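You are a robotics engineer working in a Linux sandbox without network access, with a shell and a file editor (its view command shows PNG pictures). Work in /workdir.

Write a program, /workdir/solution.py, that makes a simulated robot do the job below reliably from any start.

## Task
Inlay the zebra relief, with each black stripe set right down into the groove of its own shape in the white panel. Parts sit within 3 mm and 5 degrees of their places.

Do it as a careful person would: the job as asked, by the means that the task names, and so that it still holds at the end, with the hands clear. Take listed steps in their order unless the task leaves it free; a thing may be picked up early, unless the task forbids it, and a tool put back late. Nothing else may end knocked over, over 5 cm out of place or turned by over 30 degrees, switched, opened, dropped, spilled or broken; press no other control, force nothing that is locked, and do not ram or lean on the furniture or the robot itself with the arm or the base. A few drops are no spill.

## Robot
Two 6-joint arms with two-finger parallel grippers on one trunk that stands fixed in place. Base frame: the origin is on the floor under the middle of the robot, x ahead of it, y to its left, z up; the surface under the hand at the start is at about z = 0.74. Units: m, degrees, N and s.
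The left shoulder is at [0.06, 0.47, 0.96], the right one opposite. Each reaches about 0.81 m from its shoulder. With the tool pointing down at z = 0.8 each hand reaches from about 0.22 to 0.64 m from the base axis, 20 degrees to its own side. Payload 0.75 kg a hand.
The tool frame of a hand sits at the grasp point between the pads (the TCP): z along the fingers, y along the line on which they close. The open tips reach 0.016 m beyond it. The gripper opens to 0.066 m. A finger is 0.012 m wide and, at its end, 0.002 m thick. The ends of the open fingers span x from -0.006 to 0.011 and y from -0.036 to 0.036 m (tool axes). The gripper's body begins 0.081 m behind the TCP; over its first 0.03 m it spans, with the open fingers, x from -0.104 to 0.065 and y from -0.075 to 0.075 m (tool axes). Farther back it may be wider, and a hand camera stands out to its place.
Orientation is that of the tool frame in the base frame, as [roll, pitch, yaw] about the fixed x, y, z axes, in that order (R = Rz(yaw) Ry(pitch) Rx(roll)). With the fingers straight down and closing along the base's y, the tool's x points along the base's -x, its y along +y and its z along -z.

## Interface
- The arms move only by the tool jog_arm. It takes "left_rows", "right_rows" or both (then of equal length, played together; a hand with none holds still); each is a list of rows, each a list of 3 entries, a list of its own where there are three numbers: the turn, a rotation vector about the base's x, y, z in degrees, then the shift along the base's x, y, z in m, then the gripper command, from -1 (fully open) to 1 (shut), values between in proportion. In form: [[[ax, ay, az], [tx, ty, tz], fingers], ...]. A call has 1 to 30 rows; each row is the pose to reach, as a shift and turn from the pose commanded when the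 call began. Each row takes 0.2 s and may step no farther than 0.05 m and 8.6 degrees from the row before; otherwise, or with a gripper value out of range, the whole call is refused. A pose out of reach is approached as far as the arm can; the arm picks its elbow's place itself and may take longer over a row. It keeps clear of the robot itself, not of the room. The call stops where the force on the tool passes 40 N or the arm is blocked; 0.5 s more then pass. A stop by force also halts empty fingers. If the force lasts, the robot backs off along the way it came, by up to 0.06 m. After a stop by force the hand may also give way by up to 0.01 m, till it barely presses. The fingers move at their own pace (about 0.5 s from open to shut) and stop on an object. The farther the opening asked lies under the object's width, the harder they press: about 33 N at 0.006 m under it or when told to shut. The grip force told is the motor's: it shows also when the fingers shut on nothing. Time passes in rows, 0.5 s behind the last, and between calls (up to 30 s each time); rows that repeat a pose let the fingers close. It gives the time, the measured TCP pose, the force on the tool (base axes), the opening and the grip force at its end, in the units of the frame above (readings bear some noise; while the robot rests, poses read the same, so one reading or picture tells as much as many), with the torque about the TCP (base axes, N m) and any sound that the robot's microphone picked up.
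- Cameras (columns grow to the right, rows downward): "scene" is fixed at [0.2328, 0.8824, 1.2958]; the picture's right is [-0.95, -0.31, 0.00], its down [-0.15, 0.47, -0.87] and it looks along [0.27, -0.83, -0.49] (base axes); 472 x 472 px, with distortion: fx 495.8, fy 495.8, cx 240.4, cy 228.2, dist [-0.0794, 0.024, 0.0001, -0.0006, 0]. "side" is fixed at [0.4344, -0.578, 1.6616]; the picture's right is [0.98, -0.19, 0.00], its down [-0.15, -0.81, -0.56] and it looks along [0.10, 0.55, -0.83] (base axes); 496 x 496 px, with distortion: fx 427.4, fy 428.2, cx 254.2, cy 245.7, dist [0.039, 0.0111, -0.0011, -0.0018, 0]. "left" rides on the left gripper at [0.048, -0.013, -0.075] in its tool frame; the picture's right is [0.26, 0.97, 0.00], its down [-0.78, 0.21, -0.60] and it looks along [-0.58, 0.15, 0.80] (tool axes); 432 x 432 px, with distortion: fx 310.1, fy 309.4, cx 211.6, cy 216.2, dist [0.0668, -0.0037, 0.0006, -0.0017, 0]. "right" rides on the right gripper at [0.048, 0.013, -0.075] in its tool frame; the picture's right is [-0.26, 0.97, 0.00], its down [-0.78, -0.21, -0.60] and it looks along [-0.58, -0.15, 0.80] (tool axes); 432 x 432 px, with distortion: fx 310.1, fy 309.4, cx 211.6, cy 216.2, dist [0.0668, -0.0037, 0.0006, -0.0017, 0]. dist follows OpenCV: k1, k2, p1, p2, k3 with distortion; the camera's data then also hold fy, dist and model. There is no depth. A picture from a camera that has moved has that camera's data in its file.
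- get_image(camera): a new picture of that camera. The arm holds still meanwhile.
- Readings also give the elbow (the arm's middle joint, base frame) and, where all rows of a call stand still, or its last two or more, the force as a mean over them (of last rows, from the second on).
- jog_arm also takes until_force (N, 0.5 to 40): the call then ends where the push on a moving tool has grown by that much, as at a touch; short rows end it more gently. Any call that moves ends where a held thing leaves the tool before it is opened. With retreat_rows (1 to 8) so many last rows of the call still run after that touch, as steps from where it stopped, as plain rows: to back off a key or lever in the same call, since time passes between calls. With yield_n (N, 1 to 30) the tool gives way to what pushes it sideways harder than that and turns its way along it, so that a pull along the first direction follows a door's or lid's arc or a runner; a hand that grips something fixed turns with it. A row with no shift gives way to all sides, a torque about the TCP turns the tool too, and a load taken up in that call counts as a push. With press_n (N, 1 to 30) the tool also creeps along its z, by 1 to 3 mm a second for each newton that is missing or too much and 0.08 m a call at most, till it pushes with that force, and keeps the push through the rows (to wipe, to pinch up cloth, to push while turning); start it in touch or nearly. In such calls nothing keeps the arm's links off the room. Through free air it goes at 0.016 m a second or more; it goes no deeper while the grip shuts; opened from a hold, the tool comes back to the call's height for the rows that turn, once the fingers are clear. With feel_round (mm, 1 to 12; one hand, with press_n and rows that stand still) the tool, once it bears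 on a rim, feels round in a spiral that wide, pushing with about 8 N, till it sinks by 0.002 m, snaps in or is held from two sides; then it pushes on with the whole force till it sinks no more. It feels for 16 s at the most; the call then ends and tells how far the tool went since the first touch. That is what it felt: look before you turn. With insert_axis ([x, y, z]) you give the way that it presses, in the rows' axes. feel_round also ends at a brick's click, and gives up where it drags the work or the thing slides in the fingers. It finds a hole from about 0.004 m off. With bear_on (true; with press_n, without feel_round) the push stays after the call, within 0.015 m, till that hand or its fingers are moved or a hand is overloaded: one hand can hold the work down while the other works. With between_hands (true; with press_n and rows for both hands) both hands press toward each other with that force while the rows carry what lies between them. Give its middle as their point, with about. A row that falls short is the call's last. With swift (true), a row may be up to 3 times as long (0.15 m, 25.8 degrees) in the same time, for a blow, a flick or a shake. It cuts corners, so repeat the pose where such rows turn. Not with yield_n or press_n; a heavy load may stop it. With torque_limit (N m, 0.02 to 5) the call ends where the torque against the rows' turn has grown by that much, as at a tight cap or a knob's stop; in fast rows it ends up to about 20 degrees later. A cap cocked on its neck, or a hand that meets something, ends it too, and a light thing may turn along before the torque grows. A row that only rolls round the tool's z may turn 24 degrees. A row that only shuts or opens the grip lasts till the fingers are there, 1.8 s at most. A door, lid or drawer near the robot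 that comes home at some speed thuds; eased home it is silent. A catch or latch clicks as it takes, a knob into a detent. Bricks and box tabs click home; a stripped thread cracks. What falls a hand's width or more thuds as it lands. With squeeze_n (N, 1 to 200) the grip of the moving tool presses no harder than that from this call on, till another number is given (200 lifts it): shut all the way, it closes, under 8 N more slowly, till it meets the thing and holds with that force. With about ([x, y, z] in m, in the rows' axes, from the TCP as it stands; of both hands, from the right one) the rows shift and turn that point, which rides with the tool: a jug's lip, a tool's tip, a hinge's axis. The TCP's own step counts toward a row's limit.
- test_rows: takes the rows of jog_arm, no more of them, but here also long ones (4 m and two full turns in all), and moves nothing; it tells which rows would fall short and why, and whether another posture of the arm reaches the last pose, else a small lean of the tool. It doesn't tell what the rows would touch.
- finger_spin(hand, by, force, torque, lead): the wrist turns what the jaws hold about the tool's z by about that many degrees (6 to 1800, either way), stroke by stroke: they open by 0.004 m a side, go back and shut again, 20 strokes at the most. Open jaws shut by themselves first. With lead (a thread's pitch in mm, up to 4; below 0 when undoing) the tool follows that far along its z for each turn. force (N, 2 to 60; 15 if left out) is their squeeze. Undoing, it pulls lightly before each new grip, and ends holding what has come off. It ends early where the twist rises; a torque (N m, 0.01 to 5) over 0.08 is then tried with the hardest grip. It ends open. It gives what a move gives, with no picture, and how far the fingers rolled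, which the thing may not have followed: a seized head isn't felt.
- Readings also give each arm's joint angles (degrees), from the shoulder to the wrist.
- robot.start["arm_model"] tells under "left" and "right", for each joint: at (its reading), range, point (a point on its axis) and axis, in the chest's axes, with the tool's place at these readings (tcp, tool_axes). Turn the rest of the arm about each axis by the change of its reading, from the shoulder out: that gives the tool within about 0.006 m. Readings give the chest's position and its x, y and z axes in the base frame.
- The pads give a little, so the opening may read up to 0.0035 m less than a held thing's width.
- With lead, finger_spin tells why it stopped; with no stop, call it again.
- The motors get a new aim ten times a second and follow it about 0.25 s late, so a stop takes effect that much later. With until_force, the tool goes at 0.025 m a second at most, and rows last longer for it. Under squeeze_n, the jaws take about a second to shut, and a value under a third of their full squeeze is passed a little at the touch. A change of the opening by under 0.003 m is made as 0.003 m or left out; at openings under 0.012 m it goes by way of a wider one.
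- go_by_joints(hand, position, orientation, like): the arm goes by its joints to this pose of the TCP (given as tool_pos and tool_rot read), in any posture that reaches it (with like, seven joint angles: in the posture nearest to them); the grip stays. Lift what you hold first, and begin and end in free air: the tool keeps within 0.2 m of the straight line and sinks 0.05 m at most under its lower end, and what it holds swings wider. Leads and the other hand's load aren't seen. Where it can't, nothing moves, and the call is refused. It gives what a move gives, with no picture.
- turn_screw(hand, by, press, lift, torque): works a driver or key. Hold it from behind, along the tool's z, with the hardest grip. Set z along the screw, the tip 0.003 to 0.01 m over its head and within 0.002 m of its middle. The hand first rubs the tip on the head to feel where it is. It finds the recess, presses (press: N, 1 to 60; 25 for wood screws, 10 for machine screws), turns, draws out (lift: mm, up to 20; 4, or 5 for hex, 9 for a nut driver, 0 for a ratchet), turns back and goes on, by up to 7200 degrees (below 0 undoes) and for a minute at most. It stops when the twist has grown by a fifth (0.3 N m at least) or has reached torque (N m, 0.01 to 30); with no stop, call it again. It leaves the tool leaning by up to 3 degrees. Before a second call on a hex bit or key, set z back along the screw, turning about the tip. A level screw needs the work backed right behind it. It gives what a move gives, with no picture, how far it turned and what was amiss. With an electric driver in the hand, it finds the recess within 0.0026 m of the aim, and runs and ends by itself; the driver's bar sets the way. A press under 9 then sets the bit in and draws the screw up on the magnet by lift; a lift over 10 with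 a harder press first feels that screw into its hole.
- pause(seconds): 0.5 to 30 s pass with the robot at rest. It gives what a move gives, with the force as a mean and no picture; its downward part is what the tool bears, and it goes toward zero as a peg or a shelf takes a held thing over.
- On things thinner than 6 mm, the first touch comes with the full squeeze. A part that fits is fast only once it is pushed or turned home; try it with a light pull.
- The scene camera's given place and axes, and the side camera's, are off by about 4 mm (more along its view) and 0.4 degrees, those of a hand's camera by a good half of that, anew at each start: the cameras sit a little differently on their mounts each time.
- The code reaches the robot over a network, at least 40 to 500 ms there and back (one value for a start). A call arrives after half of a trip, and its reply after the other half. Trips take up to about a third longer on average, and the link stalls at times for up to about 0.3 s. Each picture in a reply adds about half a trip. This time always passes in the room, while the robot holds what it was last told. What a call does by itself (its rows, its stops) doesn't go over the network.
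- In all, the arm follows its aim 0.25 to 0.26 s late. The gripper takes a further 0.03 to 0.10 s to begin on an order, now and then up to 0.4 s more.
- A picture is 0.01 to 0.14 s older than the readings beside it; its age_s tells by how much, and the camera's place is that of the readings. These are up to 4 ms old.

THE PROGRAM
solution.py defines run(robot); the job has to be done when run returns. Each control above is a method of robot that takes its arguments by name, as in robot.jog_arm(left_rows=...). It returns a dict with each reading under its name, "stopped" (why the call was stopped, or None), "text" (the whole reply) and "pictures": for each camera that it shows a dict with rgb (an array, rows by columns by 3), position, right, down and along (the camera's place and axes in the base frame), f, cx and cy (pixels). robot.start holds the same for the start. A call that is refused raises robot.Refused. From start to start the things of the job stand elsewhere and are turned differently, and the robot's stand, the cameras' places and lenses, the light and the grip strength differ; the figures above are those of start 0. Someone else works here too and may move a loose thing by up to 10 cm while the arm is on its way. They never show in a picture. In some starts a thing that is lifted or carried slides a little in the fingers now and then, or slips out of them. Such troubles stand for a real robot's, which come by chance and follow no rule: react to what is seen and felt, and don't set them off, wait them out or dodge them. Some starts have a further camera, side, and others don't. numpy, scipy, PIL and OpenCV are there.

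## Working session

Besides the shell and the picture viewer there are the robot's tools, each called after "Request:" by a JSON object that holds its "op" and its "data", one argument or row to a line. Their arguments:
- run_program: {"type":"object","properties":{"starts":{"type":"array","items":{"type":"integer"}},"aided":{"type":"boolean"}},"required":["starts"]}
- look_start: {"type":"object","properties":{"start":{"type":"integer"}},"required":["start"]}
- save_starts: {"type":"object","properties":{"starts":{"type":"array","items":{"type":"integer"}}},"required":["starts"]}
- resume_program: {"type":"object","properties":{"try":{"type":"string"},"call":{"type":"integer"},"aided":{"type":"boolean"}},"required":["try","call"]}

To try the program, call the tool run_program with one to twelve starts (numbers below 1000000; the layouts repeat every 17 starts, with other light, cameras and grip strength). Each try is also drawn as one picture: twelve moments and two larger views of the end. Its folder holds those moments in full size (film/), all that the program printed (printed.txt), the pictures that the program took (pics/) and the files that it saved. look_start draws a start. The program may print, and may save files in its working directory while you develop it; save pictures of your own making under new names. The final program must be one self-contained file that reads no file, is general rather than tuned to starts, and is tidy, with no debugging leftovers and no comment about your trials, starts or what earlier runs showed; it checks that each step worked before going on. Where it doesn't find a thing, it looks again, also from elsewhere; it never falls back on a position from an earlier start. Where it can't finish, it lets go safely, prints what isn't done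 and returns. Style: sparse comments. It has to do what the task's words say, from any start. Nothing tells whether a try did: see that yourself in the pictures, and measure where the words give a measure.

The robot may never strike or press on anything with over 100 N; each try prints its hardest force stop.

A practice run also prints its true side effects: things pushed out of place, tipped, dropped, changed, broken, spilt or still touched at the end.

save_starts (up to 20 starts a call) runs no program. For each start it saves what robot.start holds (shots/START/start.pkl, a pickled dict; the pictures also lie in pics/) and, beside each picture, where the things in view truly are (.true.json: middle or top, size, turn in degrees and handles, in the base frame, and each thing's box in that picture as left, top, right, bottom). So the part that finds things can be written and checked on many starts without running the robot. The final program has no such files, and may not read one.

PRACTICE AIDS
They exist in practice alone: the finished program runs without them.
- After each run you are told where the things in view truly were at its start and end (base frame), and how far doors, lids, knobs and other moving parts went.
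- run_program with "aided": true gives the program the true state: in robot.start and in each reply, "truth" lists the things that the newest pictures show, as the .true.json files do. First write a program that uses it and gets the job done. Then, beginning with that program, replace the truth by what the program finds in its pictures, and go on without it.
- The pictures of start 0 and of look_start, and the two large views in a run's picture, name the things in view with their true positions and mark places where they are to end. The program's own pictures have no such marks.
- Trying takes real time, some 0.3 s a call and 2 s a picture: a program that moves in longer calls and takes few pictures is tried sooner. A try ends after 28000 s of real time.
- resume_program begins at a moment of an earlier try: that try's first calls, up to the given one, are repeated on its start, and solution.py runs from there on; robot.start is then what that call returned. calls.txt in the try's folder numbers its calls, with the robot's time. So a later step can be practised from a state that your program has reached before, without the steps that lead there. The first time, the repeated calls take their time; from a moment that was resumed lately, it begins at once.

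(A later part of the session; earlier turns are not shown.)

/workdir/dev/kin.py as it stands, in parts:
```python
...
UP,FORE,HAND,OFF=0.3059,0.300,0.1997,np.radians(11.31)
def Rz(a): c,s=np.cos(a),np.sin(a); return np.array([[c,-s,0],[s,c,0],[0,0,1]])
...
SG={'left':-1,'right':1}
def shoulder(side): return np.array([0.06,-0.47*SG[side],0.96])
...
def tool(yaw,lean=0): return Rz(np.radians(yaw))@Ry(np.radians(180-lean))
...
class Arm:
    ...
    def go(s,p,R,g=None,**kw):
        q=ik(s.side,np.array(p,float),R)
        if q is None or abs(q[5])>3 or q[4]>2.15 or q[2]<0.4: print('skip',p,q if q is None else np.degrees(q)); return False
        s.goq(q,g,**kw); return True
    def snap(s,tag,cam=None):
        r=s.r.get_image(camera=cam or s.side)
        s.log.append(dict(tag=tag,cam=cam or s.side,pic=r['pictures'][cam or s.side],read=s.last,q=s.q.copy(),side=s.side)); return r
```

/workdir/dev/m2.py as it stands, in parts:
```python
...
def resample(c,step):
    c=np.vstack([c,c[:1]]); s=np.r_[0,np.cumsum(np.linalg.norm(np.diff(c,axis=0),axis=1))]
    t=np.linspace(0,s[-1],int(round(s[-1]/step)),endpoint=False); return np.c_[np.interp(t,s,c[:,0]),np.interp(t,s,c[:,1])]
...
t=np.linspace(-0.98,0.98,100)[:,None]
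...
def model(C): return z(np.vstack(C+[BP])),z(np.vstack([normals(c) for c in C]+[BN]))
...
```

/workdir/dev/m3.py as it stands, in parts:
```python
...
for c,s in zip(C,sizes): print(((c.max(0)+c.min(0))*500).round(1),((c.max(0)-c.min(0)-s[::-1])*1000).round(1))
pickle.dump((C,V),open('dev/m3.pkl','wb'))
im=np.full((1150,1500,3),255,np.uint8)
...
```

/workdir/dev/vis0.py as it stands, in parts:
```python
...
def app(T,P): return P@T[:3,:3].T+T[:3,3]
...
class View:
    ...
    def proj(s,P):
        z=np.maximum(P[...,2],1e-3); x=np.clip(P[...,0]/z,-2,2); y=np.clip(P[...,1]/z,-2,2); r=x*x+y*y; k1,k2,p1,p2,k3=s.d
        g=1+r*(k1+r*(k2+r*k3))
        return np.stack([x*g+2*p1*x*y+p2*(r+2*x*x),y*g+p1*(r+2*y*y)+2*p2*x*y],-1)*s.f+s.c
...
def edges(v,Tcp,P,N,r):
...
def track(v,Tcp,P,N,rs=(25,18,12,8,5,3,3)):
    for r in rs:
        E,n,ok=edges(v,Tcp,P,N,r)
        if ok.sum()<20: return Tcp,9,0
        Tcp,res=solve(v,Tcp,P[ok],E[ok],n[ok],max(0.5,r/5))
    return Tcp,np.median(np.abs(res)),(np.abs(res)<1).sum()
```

View /workdir/view/t.png

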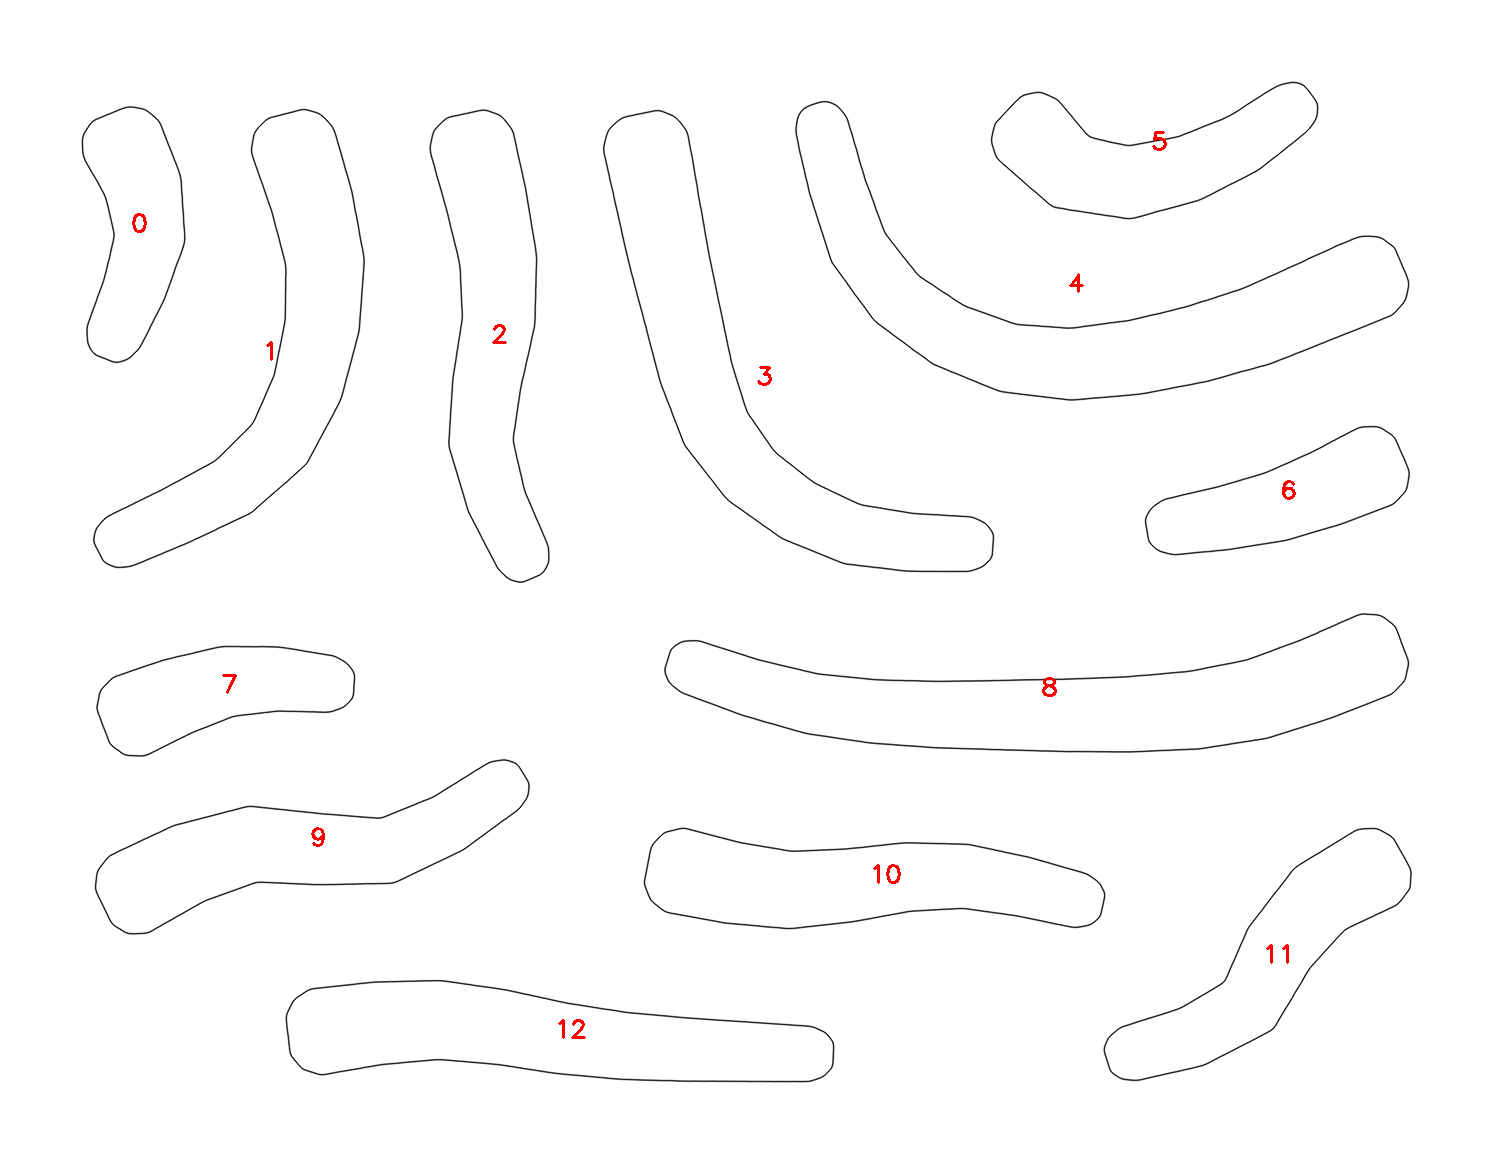

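```bash
cd /workdir; cat > dev/m4.py <<'EOF'
import sys; sys.path.insert(0,'dev')
from m2 import *
import warnings; warnings.simplefilter('ignore')
C,V=pickle.load(open('dev/m3.pkl','rb'))
for it in range(8):
    P,N=model(C); ng=sum(map(len,C)); obs=[]
    for v in V:
        v.Tcp,m,n=track(v,v.Tcp,P[:ng:2],N[:ng:2],(3,2))
        if n<150: continue
        E,nn,ok=edges(v,v.Tcp,P,N,3)
        uv=v.proj(app(v.Tcp,P)); k=((v.proj(app(v.Tcp,P+1e-4*N))-uv)*nn).sum(1)/1e-4
        d=((E-uv)*nn).sum(1)/k; obs.append((np.where(ok,d,np.nan),k))
    D=np.array([o[0] for o in obs]); K=np.array([o[1] for o in obs])
    # global homography + pixel bias from the border
    ii,jj=np.nonzero(np.isfinite(D[:,ng:])); jj+=ng
    def basis(p,n):
        x,y=p[:,0],p[:,1]; nx,ny=n[:,0],n[:,1]; r=x*nx+y*ny
        return np.c_[nx,ny,x*nx,y*nx,x*ny,y*ny,x*r,y*r]
    A=np.c_[basis(P[jj],N[jj])*K[ii,jj][:,None],np.ones(len(ii))]; b=D[ii,jj]*K[ii,jj]; w=np.ones(len(b))
    for _ in range(5):
        x=np.linalg.lstsq(A*w[:,None],b*w,rcond=None)[0]; w=1/np.sqrt(1+((A@x-b)/0.3)**2)
    bias=x[8]
    D=D-bias/K
    d=np.nan_to_num(np.nanmedian(D,0))
    for _ in range(4):
        W=np.nan_to_num(K**2/(1+((D-d)*K/0.4)**2)); d=(W*np.nan_to_num(D)).sum(0)/(W.sum(0)+1)
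    i=0; out=[]
    for c in C:
        c2=c+ndi.gaussian_filter1d(d[i:i+len(c)],0.7,mode='wrap')[:,None]*N[i:i+len(c),:2]; i+=len(c)
        e=np.eye(2); c2=c2-np.c_[basis(c2,np.tile(e[0],(len(c),1)))@x[:8],basis(c2,np.tile(e[1],(len(c),1)))@x[:8]]
        out.append(resample(c2,0.0005))
    C=out
    print(it,'bias',bias.round(3),(x[:8]*1000).round(2))
sizes=np.array([[0.019,0.05],[0.053,0.091],[0.023,0.094],[0.077,0.091],[0.122,0.059],[0.064,0.026],[0.052,0.024],[0.05,0.021],[0.148,0.026],[0.086,0.034],[0.091,0.019],[0.06,0.049],[0.109,0.019]])
print(np.mean([(c.max(0)-c.min(0)-s[::-1])*1000 for c,s in zip(C,sizes)],0))
pickle.dump((C,V),open('dev/m4.pkl','wb'))
from scipy.optimize import least_squares
def segd(Pt,Q):
    a=Q; b=np.roll(Q,-1,0); d=b-a; t=np.clip(((Pt[:,None]-a)*d).sum(2)/(d*d).sum(1),0,1)
    e=Pt[:,None]-a-t[...,None]*d; k=np.argmin((e**2).sum(2),1); ee=e[np.arange(len(Pt)),k]
    return np.linalg.norm(ee,axis=1)*np.sign(d[k,1]*ee[:,0]-d[k,0]*ee[:,1])
im=np.full((1150,1500,3),255,np.uint8); Qs=[]
for i,c in enumerate(C):
    c=c*1000
    Q=cv2.approxPolyDP(c.astype(np.float32)[:,None],0.14,True)[:,0].astype(float); Q0=Q.copy()
    s=least_squares(lambda x:np.r_[segd(c,x.reshape(-1,2)),0.02*(x-Q0.ravel())],Q.ravel()); Q=s.x.reshape(-1,2); Qs.append(Q)
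    print(i,len(Q),np.abs(segd(c,Q)).max().round(2),np.std(segd(c,Q)).round(3))
    p=np.c_[750-Q[:,1]*5,575-Q[:,0]*5]; cv2.polylines(im,[(p*16).astype(np.int32)],True,(0,0,0),1,cv2.LINE_AA,4)
    for q in p: cv2.circle(im,tuple(q.round().astype(int)),3,(0,0,255),-1)
pickle.dump(Qs,open('dev/poly.pkl','wb'))
cv2.imwrite('view/t.png',im)
EOF
time python3 dev/m4.py
```

```text
0 bias -0.222 [-0.02  0.04 -1.96 -0.38 -0.02 -1.8   0.9  -1.29]
1 bias -0.204 [ 0.02 -0.05  0.96 -0.05 -0.29  0.88  0.48  1.64]
2 bias -0.198 [ 0.01 -0.01  0.59 -0.03 -0.29  0.58  0.5   0.74]
3 bias -0.197 [ 0.01 -0.    0.47 -0.05 -0.28  0.5   0.55  0.32]
4 bias -0.196 [ 0.01 -0.    0.45 -0.06 -0.28  0.48  0.55  0.24]
5 bias -0.195 [ 0.   -0.    0.44 -0.05 -0.28  0.47  0.56  0.19]
6 bias -0.195 [ 0.01 -0.    0.44 -0.05 -0.28  0.46  0.51  0.23]
7 bias -0.195 [ 0.01 -0.    0.44 -0.05 -0.28  0.46  0.5   0.25]
[1.42540947 1.39637461]
0 27 0.07 0.02
1 36 0.05 0.016
2 29 0.08 0.016
3 34 0.07 0.016
4 42 0.09 0.019
5 31 0.07 0.019
6 21 0.08 0.016
7 24 0.07 0.016
8 33 0.07 0.013
9 27 0.07 0.016
10 30 0.06 0.012
11 25 0.06 0.017
12 29 0.04 0.011
real	0m20.838s
user	0m28.283s
sys	0m0.143s
```

View /workdir/view/t.png

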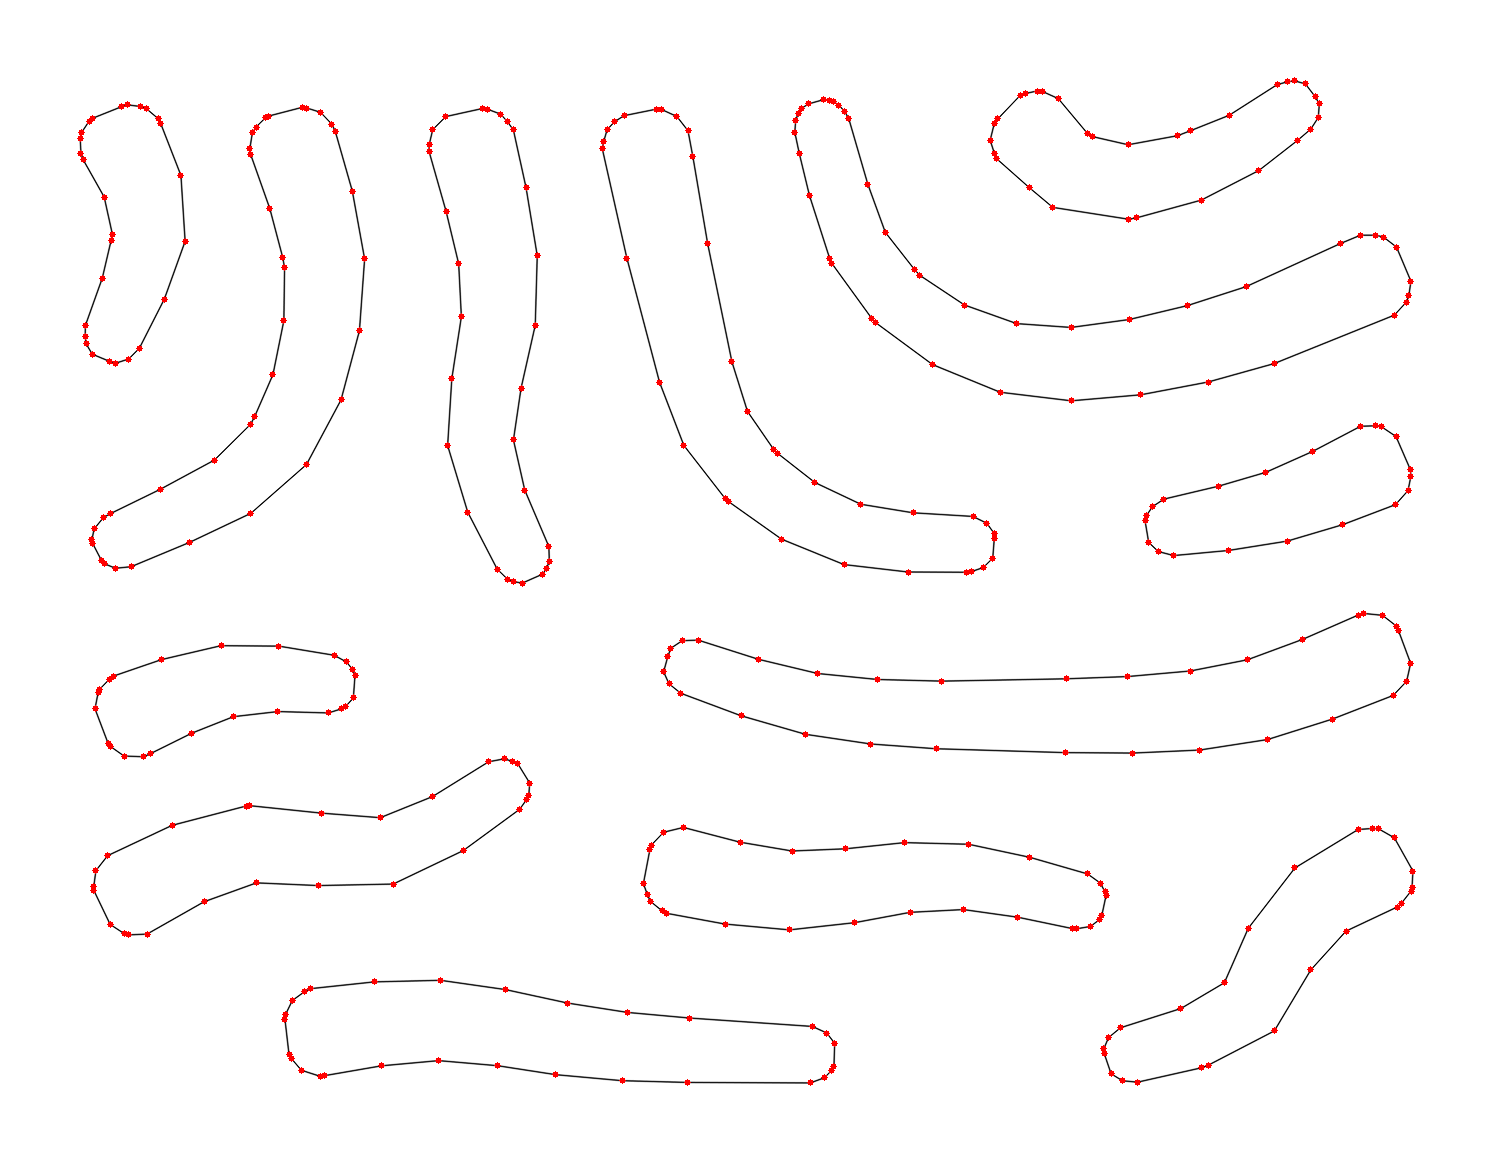

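```bash
cd /workdir; cat > dev/m5.py <<'EOF'
import sys; sys.path.insert(0,'dev')
from m2 import *
from scipy.optimize import least_squares
from scipy.sparse import lil_matrix
C,V=pickle.load(open('dev/m4.pkl','rb')); C=[c*1000 for c in C]
NN=[5,9,8,11,12,6,5,5,12,7,8,6,9]
px=lambda u,v:np.array([(575-v)/5,(750-u)/5])
ends=[((105,112),(103,360)),((285,112),(96,552)),((464,112),(533,579)),((640,112),(994,547)),((1403,264),(816,101)),((1008,107),(1311,90)),((1403,452),(1146,531)),((102,726),(354,686)),((1403,645),(667,660)),((101,907),(522,772)),((646,866),(1103,905)),((1403,854),(1107,1062)),((287,1036),(834,1055))]
def segd(Pt,Q):
    a=Q; b=np.roll(Q,-1,0); d=b-a; t=np.clip(((Pt[:,None]-a)*d).sum(2)/(d*d).sum(1),0,1)
    e=Pt[:,None]-a-t[...,None]*d; k=np.argmin((e**2).sum(2),1); ee=e[np.arange(len(Pt)),k]
    return np.linalg.norm(ee,axis=1)*np.sign(d[k,1]*ee[:,0]-d[k,0]*ee[:,1])
def line(c,n):
    s=np.r_[0,np.cumsum(np.linalg.norm(np.diff(c,axis=0),axis=1))]; t=np.linspace(0,s[-1],n); return np.c_[np.interp(t,s,c[:,0]),np.interp(t,s,c[:,1])]
def outline(nodes,g):
    t=np.gradient(nodes,axis=0); t/=np.linalg.norm(t,axis=1,keepdims=True); n=np.c_[-t[:,1],t[:,0]]
    h=np.linspace(g[0],g[1],len(nodes))
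    c=np.vstack([nodes[0]-t[0]*g[4],nodes[0]-t[0]*g[2],nodes,nodes[-1]+t[-1]*g[6],nodes[-1]+t[-1]*g[8]])
    h=np.r_[g[5],g[3],h,g[7],g[9]]; n=np.vstack([n[0],n[0],n,n[-1],n[-1]])
    return np.vstack([c-h[:,None]*n,(c+h[:,None]*n)[::-1]])
N0=[]
for c,e,n in zip(C,ends,NN):
    i,j=[np.argmin(np.linalg.norm(c-px(*k),axis=1)) for k in e]; c=np.roll(c,-i,0); j=(j-i)%len(c)
    m=(line(c[22:j-16],n)+line(c[j+16:-22][::-1],n))/2; N0.append(m)
g=np.array([8.7,5.7,3,7,4.5,4,2.3,4.5,3.5,2.5])
out=[]
for c,m in zip(C,N0):
    f=lambda x:np.r_[segd(c,outline(x[10:].reshape(-1,2),x[:10])),0.3*np.diff(np.linalg.norm(np.diff(x[10:].reshape(-1,2),axis=0),axis=1))]
    s=least_squares(f,np.r_[g,m.ravel()]); print(np.std(s.fun).round(3),np.abs(s.fun).max().round(2),s.x[:10].round(2),np.linalg.norm(np.diff(s.x[10:].reshape(-1,2),axis=0),axis=1).round(1)); out.append(s.x)
g=np.median([x[:10] for x in out],0); print(g.round(2))
nodes=[]
for c,x in zip(C,out):
    f=lambda x:np.r_[segd(c,outline(x.reshape(-1,2),g)),0.1*np.diff(np.linalg.norm(np.diff(x.reshape(-1,2),axis=0),axis=1))]
    s=least_squares(f,x[10:]); print(np.std(s.fun).round(3),np.abs(s.fun).max().round(2),end='; '); nodes.append(s.x.reshape(-1,2))
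pickle.dump((g,nodes),open('dev/m5.pkl','wb'))
EOF
time python3 dev/m5.py
```

```text
0.057 0.22 [8.65 5.88 3.74 6.97 5.7  3.88 3.   4.64 4.78 2.46] [10.7 10.4 10.4 10.6]
0.039 0.17 [8.8  5.68 3.7  7.1  5.73 3.8  2.88 4.66 4.81 2.5 ] [12.7 12.7 12.7 12.7 12.6 12.6 12.6 12.7]
0.032 0.13 [8.75 5.69 3.67 7.02 5.62 3.85 3.06 4.55 4.83 2.35] [12.4 12.3 12.3 12.3 12.2 12.1 12.2]
0.024 0.15 [8.8  5.61 3.57 6.99 5.54 3.76 2.88 4.51 4.69 2.4 ] [11.9 11.9 11.9 11.9 11.9 11.8 11.8 11.8 11.8 11.9]
0.028 0.15 [8.75 5.62 3.72 6.98 5.74 3.87 3.01 4.51 4.87 2.34] [12.9 12.9 12.9 12.8 12.8 12.7 12.8 12.8 12.7 12.7 12.7]
0.038 0.14 [8.66 5.66 3.61 7.12 5.7  3.87 3.05 4.52 4.89 2.36] [12.1 11.9 12.3 12.1 12. ]
0.025 0.09 [8.6  5.77 3.58 7.07 5.68 3.87 2.93 4.48 4.61 2.44] [11.1 11.  10.8 10.7]
0.034 0.15 [8.64 5.81 3.62 7.07 5.69 3.93 2.87 4.58 4.63 2.48] [10.5 10.5 10.4 10.5]
0.025 0.11 [8.81 5.61 3.65 7.   5.6  3.89 3.1  4.45 4.77 2.32] [12.9 12.9 13.  13.  12.9 12.7 12.6 12.6 12.7 12.7 12.7]
0.029 0.14 [8.8  5.71 3.64 7.08 5.67 3.93 3.06 4.48 4.73 2.33] [13.6 13.5 13.5 13.4 13.4 13.5]
0.023 0.12 [8.77 5.67 3.58 7.05 5.62 3.85 3.01 4.46 4.68 2.43] [11.9 11.8 11.8 11.7 11.7 11.7 11.8]
0.03 0.13 [8.71 5.72 3.68 7.03 5.68 3.79 3.02 4.51 4.73 2.43] [13.2 13.  13.  12.9 13. ]
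0.021 0.12 [8.83 5.66 3.62 7.04 5.6  3.92 2.87 4.51 4.64 2.42] [12.6 12.5 12.5 12.5 12.5 12.4 12.4 12.4]
[8.75 5.68 3.64 7.04 5.68 3.87 3.01 4.51 4.73 2.42]
0.092 0.25; 0.042 0.21; 0.032 0.15; 0.036 0.2; 0.035 0.17; 0.051 0.21; 0.058 0.23; 0.066 0.18; 0.037 0.13; 0.034 0.16; 0.024 0.12; 0.037 0.18; 0.034 0.15; 
real	0m3.605s
user	0m6.208s
sys	0m0.222s
```

```bash
cd /workdir; cat > dev/reach.py <<'EOF'
import sys; sys.path.insert(0,'dev')
from kin import *
import json,glob
g,nodes=pickle.load(open('dev/m5.pkl','rb')); nodes=[n/1000 for n in nodes]
def grips(k):
    m=nodes[k]; out=[]
    for i in range(len(m)-1):
        c=(m[i]+m[i+1])/2; t=m[i+1]-m[i]; out.append((i,c,np.degrees(np.arctan2(t[1],t[0])),np.linalg.norm(c-m.mean(0))))
    return out
def minlean(side,c,ang,z,D=0.592):
    for l in np.arange(0,70,1):
        for a in (0,180):
            R=tool(ang+a,l); w=np.r_[c,z]-HAND*R[:,2]-shoulder(side)
            if np.linalg.norm(w)<D: return int(l)
    return 99
if __name__=='__main__':
  for P in [(0.542,0.105),(0.542,0.055),(0.492,0.105)]:
    print(P)
    for k in range(13):
        print(' ',k,'LLRLRRRLLLRRR'[k],' | '.join(side[0]+' '+' '.join('%d'%minlean(side,c+P,a,0.78)+('' if d<0.02 else '*') for i,c,a,d in grips(k) if d<0.04) for side in SG))
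  for s in range(17):
    T={}
    for f in glob.glob(f'shots/{s}/pics/*.true.json'):
        for t in json.load(open(f))['things']: T[tuple(t['size'])]=t
    sizes=[[0.019,0.05],[0.053,0.091],[0.023,0.094],[0.077,0.091],[0.122,0.059],[0.064,0.026],[0.052,0.024],[0.05,0.021],[0.148,0.026],[0.086,0.034],[0.091,0.019],[0.06,0.049],[0.109,0.019]]
    o=[]
    for k in range(13):
        t=T[tuple(sizes[k])]; psi=t['yaw']+90; R2=Rz(np.radians(psi))[:2,:2]; mid=(nodes[k].max(0)+nodes[k].min(0))/2
        side='left' if t['centre'][1]>0.05 else 'right'
        o.append(min(minlean(side,R2@(c-mid)+t['centre'][:2],a+psi,0.76) for i,c,a,d in grips(k) if d<0.025))
    P=T[(0.3,0.23,0.022)]['centre']; lf=T.get((0.42,0.193,0.265))
    print(s,P[:2],o,lf and (round(lf['centre'][0]-P[0],3),round(lf['centre'][1]-P[1],3),lf['yaw']))
EOF
python3 dev/reach.py
```

```text
(0.542, 0.105)
  0 L l 10 5 2 0 | r 99 99 99 99
  1 L l 10* 5 1 0 0 0* 0* | r 99* 99 99 99 99 99* 99*
  2 R l 22* 17* 11 7 4 1* 0* | r 99* 99* 99 99 99 99* 99*
  3 L l 26* 23* 20 19 99 99* 99* 23* | r 99* 99* 99 99 99 60* 58* 99*
  4 R l 44* 43* 44 99 99 99* 99* | r 99* 99* 99 99 69 63* 99*
  5 R l 99* 99 99 54 52* | r 67* 99 99 99 99*
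  6 R l 36 34 34 32 | r 99 99 99 99
  7 L l 0 0 0 0 | r 99 99 99 99
  8 L l 21* 19* 16 13 9 6* 3* | r 43* 39* 41 45 51 54* 55*
  9 L l 0* 0 0 0 0 0* | r 99* 99 99 99 99 99*
  10 R l 0* 0* 0 0 0 0* 3* | r 47* 45* 55 57 39 29* 24*
  11 R l 15* 11 8 4 1* | r 39* 99 99 28 19*
  12 R l 0* 0 0 0 0 0* | r 99* 64 52 48 45 41*
(0.542, 0.055)
  0 L l 23 13 8 5 | r 99 99 99 99
  1 L l 21* 14 9 5 1 0* 0* | r 99* 99 99 99 99 99* 99*
  2 R l 38* 31* 22 16 13 14* 15* | r 99* 99* 99 99 99 99* 99*
  3 L l 47* 45* 40 51 99 99* 99* 47* | r 99* 99* 99 99 47 41* 40* 46*
  4 R l 67* 68* 99 99 99 99* 99* | r 99* 99* 99 62 45 44* 48*
  5 R l 99* 99 99 99 99* | r 47* 99 99 99 99*
  6 R l 51 49 50 48 | r 99 99 99 51
  7 L l 0 0 0 0 | r 99 99 99 99
  8 L l 35* 34* 31 28 24 21* 20* | r 20* 21* 23 27 31 33* 35*
  9 L l 0* 0 0 0 0 0* | r 99* 99 99 99 99 99*
  10 R l 0* 1* 4 7 11 18* 24* | r 31* 29* 31 30 22 16* 12*
  11 R l 27* 23 21 16 13* | r 0* 0 0 0 0*
  12 R l 0* 0 0 0 0 0* | r 54* 39 33 31 28 24*
(0.492, 0.105)
  0 L l 0 0 0 0 | r 99 99 99 99
  1 L l 0* 0 0 0 0 0* 0* | r 99* 99 99 99 99 99* 99*
  2 R l 4* 0* 0 0 0 0* 0* | r 99* 99* 99 99 99 99* 99*
  3 L l 8* 5* 2 0 0 0* 0* 0* | r 99* 99* 99 99 51 43* 40* 43*
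  4 R l 26* 24* 22 24 99 99* 99* | r 99* 99* 99 49 42 43* 50*
  5 R l 99* 99 35 34 35* | r 45* 59 99 99 99*
  6 R l 23 20 18 16 | r 99 99 37 36
  7 L l 0 0 0 0 | r 99 99 99 99
  8 L l 8* 5* 1 0 0 0* 0* | r 18* 20* 22 26 30 33* 35*
  9 L l 0* 0 0 0 0 0* | r 99* 99 99 99 99 99*
  10 R l 0* 0* 0 0 0 0* 0* | r 33* 31* 32 31 23 17* 13*
  11 R l 6* 2 0 0 0* | r 0* 0 0 0 3*
  12 R l 0* 0 0 0 0 0* | r 60* 44 38 35 32 28*Traceback (most recent call last):
  File "/workdir/dev/reach.py", line 28, in <module>
    t=T[tuple(sizes[k])]; psi=t['yaw']+90; R2=Rz(np.radians(psi))[:2,:2]; mid=(nodes[k].max(0)+nodes[k].min(0))/2
      ~^^^^^^^^^^^^^^^^^
KeyError: (0.019, 0.05)
```

Request:
{"op": "save_starts", "data": {
  "starts": [17,18,19,20,21,22,23,24,25,26,27,28,29,30,31,32,33,46,63,80]
}}

```text
shots/17: start.pkl, pics/000_scene.true.json, pics/000_right.true.json, pics/000_left.true.json, pics/000_side.true.json
shots/18: start.pkl, pics/000_scene.true.json, pics/000_right.true.json, pics/000_left.true.json, pics/000_side.true.json
shots/19: start.pkl, pics/000_scene.true.json, pics/000_right.true.json, pics/000_left.true.json, pics/000_side.true.json
shots/20: start.pkl, pics/000_scene.true.json, pics/000_right.true.json, pics/000_left.true.json, pics/000_side.true.json
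shots/21: start.pkl, pics/000_scene.true.json, pics/000_right.true.json, pics/000_left.true.json, pics/000_side.true.json
shots/22: start.pkl, pics/000_scene.true.json, pics/000_right.true.json, pics/000_left.true.json, pics/000_side.true.json
shots/23: start.pkl, pics/000_scene.true.json, pics/000_right.true.json, pics/000_left.true.json, pics/000_side.true.json
shots/24: start.pkl, pics/000_scene.true.json, pics/000_right.true.json, pics/000_left.true.json, pics/000_side.true.json
shots/25: start.pkl, pics/000_scene.true.json, pics/000_right.true.json, pics/000_left.true.json, pics/000_side.true.json
shots/26: start.pkl, pics/000_scene.true.json, pics/000_right.true.json, pics/000_left.true.json, pics/000_side.true.json
shots/27: start.pkl, pics/000_scene.true.json, pics/000_right.true.json, pics/000_left.true.json, pics/000_side.true.json
shots/28: start.pkl, pics/000_scene.true.json, pics/000_right.true.json, pics/000_left.true.json, pics/000_side.true.json
shots/29: start.pkl, pics/000_scene.true.json, pics/000_right.true.json, pics/000_left.true.json, pics/000_side.true.json
shots/30: start.pkl, pics/000_scene.true.json, pics/000_right.true.json, pics/000_left.true.json, pics/000_side.true.json
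shots/31: start.pkl, pics/000_scene.true.json, pics/000_right.true.json, pics/000_left.true.json, pics/000_side.true.json
shots/32: start.pkl, pics/000_scene.true.json, pics/000_right.true.json, pics/000_left.true.json, pics/000_side.true.json
shots/33: start.pkl, pics/000_scene.true.json, pics/000_right.true.json, pics/000_left.true.json, pics/000_side.true.json
shots/46: start.pkl, pics/000_scene.true.json, pics/000_right.true.json, pics/000_left.true.json, pics/000_side.true.json
shots/63: start.pkl, pics/000_scene.true.json, pics/000_right.true.json, pics/000_left.true.json, pics/000_side.true.json
shots/80: start.pkl, pics/000_scene.true.json, pics/000_right.true.json, pics/000_left.true.json, pics/000_side.true.json
```

```bash
cd /workdir; cat > dev/truth.py <<'EOF'
import json,glob,numpy as np
sizes=[[0.019,0.05],[0.053,0.091],[0.023,0.094],[0.077,0.091],[0.122,0.059],[0.064,0.026],[0.052,0.024],[0.05,0.021],[0.148,0.026],[0.086,0.034],[0.091,0.019],[0.06,0.049],[0.109,0.019]]
def truth(s):
    T={}
    for f in glob.glob(f'shots/{s}/pics/*.true.json'):
        for t in json.load(open(f))['things']:
            if t['name']=='zebra stripe':
                k=int(np.argmin(np.abs(np.array(sizes)-t['size'][:2]).sum(1))); T[k]=t
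            else: T[t['name']]=t
    return T
EOF
python3 - <<'EOF'
import sys; sys.path.insert(0,'dev')
from reach import *; from truth import *
for s in list(range(34))+[46,63,80]:
    T=truth(s); o=[]
    for k in range(13):
        if k not in T: o.append(-1); continue
        t=T[k]; psi=t['yaw']+90; R2=Rz(np.radians(psi))[:2,:2]; mid=(nodes[k].max(0)+nodes[k].min(0))/2
        side='left' if t['centre'][1]>0.05 else 'right'
        o.append(min(minlean(side,R2@(c-mid)+t['centre'][:2],a+psi,0.76) for i,c,a,d in grips(k) if d<0.025 or i==len(nodes[k])//2))
    P=T['grooved panel']['centre']; lf=T.get('zebra leaflet')
    d=pickle.load(open(f'shots/{s}/start.pkl','rb'))
    print(s,P[:2],o,lf and (round(lf['centre'][0]-P[0],3),round(lf['centre'][1]-P[1],3),lf['yaw']),T[0]['size'],T[0]['centre'][:2],'side' in d['pictures'],[k for k in T if isinstance(k,str)][2:])
EOF
```

```text
0 [0.542, 0.055] [0, 0, 0, 0, 0, 0, 22, 0, 0, 0, 0, 58, 0] None [0.019, 0.05, 0.018] [0.624, 0.298] True []
1 [0.442, 0.105] [0, 0, 0, 0, 0, 0, 0, 0, 0, 0, 0, 0, 0] (0.247, 0.046, -87.0) [0.019, 0.05, 0.018] [0.487, 0.313] True []
2 [0.542, 0.055] [13, 0, 0, 0, 0, 0, 99, 0, 0, 0, 0, 13, 0] None [0.019, 0.05, 0.018] [0.643, 0.275] True []
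3 [0.492, 0.055] [0, 0, 0, 0, 0, 0, 10, 0, 0, 0, 0, 27, 0] (0.235, 0.062, -90.0) [0.019, 0.05, 0.018] [0.533, 0.255] True []
4 [0.442, 0.105] [0, 0, 0, 0, 0, 0, 0, 0, 0, 0, 0, 0, 0] (0.259, -0.019, -90.0) [0.019, 0.05, 0.018] [0.478, 0.367] True []
5 [0.542, 0.055] [0, 0, 0, 0, 0, 0, 0, 0, 0, 0, 0, 24, 0] None [0.019, 0.05, 0.018] [0.613, 0.261] True []
6 [0.542, 0.055] [0, 0, 3, 6, 0, 0, 14, 0, 0, 0, 0, 16, 0] None [0.019, 0.05, 0.018] [0.6, 0.266] True []
7 [0.542, 0.055] [0, 0, 10, 0, 0, 0, 0, 0, 0, 0, 0, 7, 0] None [0.019, 0.05, 0.018] [0.592, 0.24] True []
8 [0.492, 0.055] [0, 0, 0, 0, 0, 0, 5, 0, 0, 0, 0, 14, 0] (0.241, 0.034, -89.0) [0.019, 0.05, 0.018] [0.575, 0.26] True []
9 [0.542, 0.055] [0, 0, 0, 15, 0, 0, 4, 0, 0, 0, 0, 17, 0] None [0.019, 0.05, 0.018] [0.566, 0.297] True []
10 [0.542, 0.055] [0, 0, 0, 0, 0, 0, 0, 0, 0, 0, 0, 18, 0] None [0.019, 0.05, 0.018] [0.586, 0.232] True []
11 [0.492, 0.105] [0, 0, 0, 0, 0, 0, 0, 0, 0, 0, 0, 7, 0] None [0.019, 0.05, 0.018] [0.572, 0.331] True []
12 [0.542, 0.105] [0, 0, 0, 0, 0, 18, 0, 0, 0, 0, 0, 26, 0] None [0.019, 0.05, 0.018] [0.602, 0.317] True []
13 [0.492, 0.055] [0, 0, 0, 0, 0, 0, 0, 0, 0, 0, 0, 0, 0] None [0.019, 0.05, 0.018] [0.545, 0.295] True []
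14 [0.542, 0.055] [17, 0, 11, 0, 0, 0, 0, 0, 0, 0, 0, 14, 0] None [0.019, 0.05, 0.018] [0.69, 0.28] True []
15 [0.492, 0.105] [0, 0, 0, 0, 0, 0, 35, 0, 0, 0, 0, 4, 0] (0.236, -0.003, -91.0) [0.019, 0.05, 0.018] [0.579, 0.317] True []
16 [0.542, 0.055] [15, 0, 99, 5, 0, 0, 0, 0, 0, 0, 0, 20, 0] None [0.019, 0.05, 0.018] [0.651, 0.27] True []
17 [0.542, 0.055] [0, 0, 0, 0, 0, 0, 22, 0, 0, 0, 0, 58, 0] None [0.019, 0.05, 0.018] [0.624, 0.298] True []
18 [0.442, 0.105] [0, 0, 0, 0, 0, 0, 0, 0, 0, 0, 0, 0, 0] (0.247, 0.046, -87.0) [0.019, 0.05, 0.018] [0.487, 0.313] True ['small petal ring']
19 [0.542, 0.055] [13, 0, 0, 0, 0, 0, 99, 0, 0, 0, 0, 13, 0] None [0.019, 0.05, 0.018] [0.643, 0.275] True []
20 [0.492, 0.055] [0, 0, 0, 0, 0, 0, 10, 0, 0, 0, 0, 27, 0] (0.235, 0.062, -90.0) [0.019, 0.05, 0.018] [0.533, 0.255] True []
21 [0.442, 0.105] [0, 0, 0, 0, 0, 0, 0, 0, 0, 0, 0, 0, 0] None [0.019, 0.05, 0.018] [0.478, 0.367] True []
22 [0.542, 0.055] [0, 0, 0, 0, 0, 0, 0, 0, 0, 0, 0, 24, 0] None [0.019, 0.05, 0.018] [0.613, 0.261] True []
23 [0.542, 0.055] [0, 0, 3, 6, 0, 0, 14, 0, 0, 0, 0, 16, 0] None [0.019, 0.05, 0.018] [0.6, 0.266] True []
24 [0.542, 0.055] [0, 0, 10, 0, 0, 0, 0, 0, 0, 0, 0, 7, 0] None [0.019, 0.05, 0.018] [0.592, 0.24] True []
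25 [0.492, 0.055] [0, 0, 0, 0, 0, 0, 5, 0, 0, 0, 0, 14, 0] (0.241, 0.034, -89.0) [0.019, 0.05, 0.018] [0.575, 0.26] True []Traceback (most recent call last):
  File "<stdin>", line 10, in <module>
KeyError: 'grooved panel'
```

```bash
cd /workdir; cat dev/kin.py > solution.py; cat >> solution.py <<'EOF'
def run(robot):
    log=[]
    L=Arm(robot,'left',log); R=Arm(robot,'right',log)
    R.go([0.30,-0.35,1.0],tool(0))
    L.go([0.455,0.115,0.84],tool(-70,0),0); L.snap('a')
    L.go([0.455,0.115,0.80],tool(-70,0),1); L.snap('a')
    for z in (0.79,0.78,0.775,0.77,0.765,0.76):
        L.go([0.455,0.115,z],tool(-70,0),1)
    L.snap('a'); L.snap('s','scene')
    for x in np.arange(0.445,0.36,-0.01):
        L.go([x,0.115,0.755],tool(-70,0),1)
        if L.last['stopped']: print(L.last['text']); break
    L.snap('a'); L.snap('s','scene')
    L.go([L.p[0]+0.005,0.115,0.85],tool(-70,0),1)
    L.go([0.36,0.2,0.95],tool(-30,0),-1); L.snap('a')
    pickle.dump(log,open('log.pkl','wb'))
EOF
```

```text
(no output)
```

Request:
{"op": "run_program", "data": {
  "starts": [7]
}}

```text
start 7: the program ran to its end; ended at 27 s after 27 calls; force stops 0; side effects: none; picture: runs/006_start7/film.png
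truly, at the start (base frame, m): zebra stripe middle [0.592, 0.24, 0.749], turned 80.0 degrees; zebra stripe middle [0.489, 0.29, 0.749], turned 14.0 degrees; zebra stripe middle [0.645, -0.242, 0.749], turned -24.0 degrees; zebra stripe middle [0.653, 0.335, 0.749], turned -10.0 degrees; zebra stripe middle [0.362, -0.181, 0.749], turned -95.0 degrees; zebra stripe middle [0.51, -0.33, 0.749], turned 98.0 degrees; zebra stripe middle [0.571, -0.366, 0.749], turned 92.0 degrees; zebra stripe middle [0.43, 0.32, 0.749], turned 81.0 degrees; zebra stripe middle [0.362, 0.319, 0.749], turned -98.0 degrees; zebra stripe middle [0.516, 0.405, 0.749], turned -124.0 degrees; zebra stripe middle [0.508, -0.2, 0.749], turned -94.0 degrees; zebra stripe middle [0.607, -0.142, 0.749], turned 6.0 degrees; zebra stripe middle [0.459, -0.233, 0.749], turned 88.0 degrees; grooved panel middle [0.542, 0.055, 0.751], turned -90.0 degrees
truly, at the end (base frame, m): zebra stripe middle [0.589, 0.245, 0.749], turned 64.0 degrees; zebra stripe middle [0.489, 0.29, 0.749], turned 14.0 degrees; zebra stripe middle [0.645, -0.242, 0.749], turned -24.0 degrees; zebra stripe middle [0.653, 0.335, 0.749], turned -10.0 degrees; zebra stripe middle [0.362, -0.181, 0.749], turned -95.0 degrees; zebra stripe middle [0.51, -0.33, 0.749], turned 98.0 degrees; zebra stripe middle [0.571, -0.366, 0.749], turned 92.0 degrees; zebra stripe middle [0.43, 0.32, 0.749], turned 81.0 degrees; zebra stripe middle [0.362, 0.319, 0.749], turned -98.0 degrees; zebra stripe middle [0.516, 0.405, 0.749], turned -124.0 degrees; zebra stripe middle [0.508, -0.2, 0.749], turned -94.0 degrees; zebra stripe middle [0.607, -0.142, 0.749], turned 6.0 degrees; zebra stripe middle [0.459, -0.233, 0.749], turned 88.0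 degrees; grooved panel middle [0.471, 0.079, 0.751], turned -77.0 degrees; flower heart middle [0.362, -0.505, 0.747], turned -90.0 degrees; small petal ring middle [0.432, -0.5, 0.744], turned -90.0 degrees
.5] None 
l [0.455 0.115 0.8  ] [ 42.  46.  68.   0.  65. -28.] e [-1.5 -1.   3.5] dq [-0.18 -0.2  -0.33  1.07  0.83 -0.31] [2.4, -2.9, 5.8] None 
l [0.455 0.115 0.79 ] [ 42.  47.  69.   0.  64. -28.] e [-2.3 -0.5  3.6] dq [-0.16 -0.42  0.06  1.08  0.65 -0.42] [2.7, -2.4, 4.9] None 
l [0.455 0.115 0.78 ] [ 42.  48.  69.   0.  63. -28.] e [-2.2 -0.3  4.8] dq [-0.15 -0.59  0.15  0.99  0.69 -0.39] [1.8, -3.6, 5.3] None 
l [0.455 0.115 0.775] [ 42.  49.  69.   0.  63. -28.] e [-2.2 -0.   5.4] dq [-0.18 -0.7   0.24  0.99  0.71 -0.53] [2.4, -3.5, 4.8] None 
l [0.455 0.115 0.77 ] [ 42.  49.  69.   0.  62. -28.] e [-2.3  0.1  4.9] dq [-0.18 -0.68  0.32  1.    0.62 -0.54] [2.3, -3.4, 4.8] None 
l [0.455 0.115 0.765] [ 42.  50.  69.   0.  61. -28.] e [-2.   0.1  6.3] dq [-0.22 -0.86  0.36  1.06  0.66 -0.61] [2.5, -2.7, 7.6] None 
l [0.455 0.115 0.76 ] [ 42.  50.  69.   0.  61. -28.] e [-1.8  0.1 11.2] dq [-0.23 -1.35  0.29  1.06  1.22 -0.53] [-2.7, 3.1, 13.8] None 
l [0.445 0.115 0.755] [ 43.  49.  72.   0.  59. -27.] e [ 7.8  0.3 16.4] dq [-0.93 -1.68 -0.21  1.03  0.44 -1.04] [13.5, -7.1, 15.7] None 
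l [0.435 0.115 0.755] [ 43.  48.  74.   0.  58. -27.] e [12.5  1.  16.8] dq [-1.3  -1.48 -0.75  0.87  0.36 -1.15] [19.2, -10.9, 12.1] None 
l [0.425 0.115 0.755] [ 44.  47.  77.   0.  56. -26.] e [13.  -0.2 16.5] dq [-1.26 -1.3  -1.08  0.86  0.51 -1.21] [17.4, -10.8, 12.8] None 
l [0.415 0.115 0.755] [ 45.  46.  79.   0.  55. -25.] e [13.  -0.3 16.6] dq [-1.29 -1.55 -0.64  0.89 -0.   -1.18] [18.1, -11.5, 13.2] None 
l [0.405 0.115 0.755] [ 46.  44.  82.   0.  54. -24.] e [12.8 -0.8 16.5] dq [-1.24 -1.52 -0.75  0.81  0.15 -1.2 ] [16.9, -10.4, 12.6] None 
l [0.395 0.115 0.755] [ 47.  43.  84.   0.  53. -23.] e [12.9 -1.  16.6] dq [-1.27 -1.61 -0.64  0.84  0.03 -1.26] [17.1, -12.7, 13.8] None 
l [0.385 0.115 0.755] [ 48.  42.  86.   0.  52. -22.] e [13.8  0.  16.6] dq [-1.46 -1.73 -0.44  0.86 -0.14 -1.38] [17.9, -10.4, 12.2] None 
l [0.375 0.115 0.755] [ 48.  41.  88.   0.  50. -22.] e [12.6 -0.8 16.3] dq [-1.32 -1.68 -0.54  0.85  0.11 -1.34] [17.2, -10.8, 12.1] None 
l [0.365 0.115 0.755] [ 49.  40.  90.   0.  49. -21.] e [13.6 -1.2 16.4] dq [-1.42 -1.65 -0.67  0.86  0.11 -1.36] [17.9, -10.1, 12.3] None 
l [0.37  0.115 0.85 ] [ 49.  31.  87.   0.  63. -21.] e [ -5.9   4.3 -16. ] dq [-0.18  1.69  0.49  1.    0.21 -0.63] [-0.7, 1.4, -8.1] None 
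l [0.36 0.2  0.95] [42. 11. 97. -0. 72. 12.] e [ 0.  -1.4 -8.6] dq [-0.11  1.31 -0.13  0.54 -0.16 -0.48] [11.0, -9.8, -2.6] None
```

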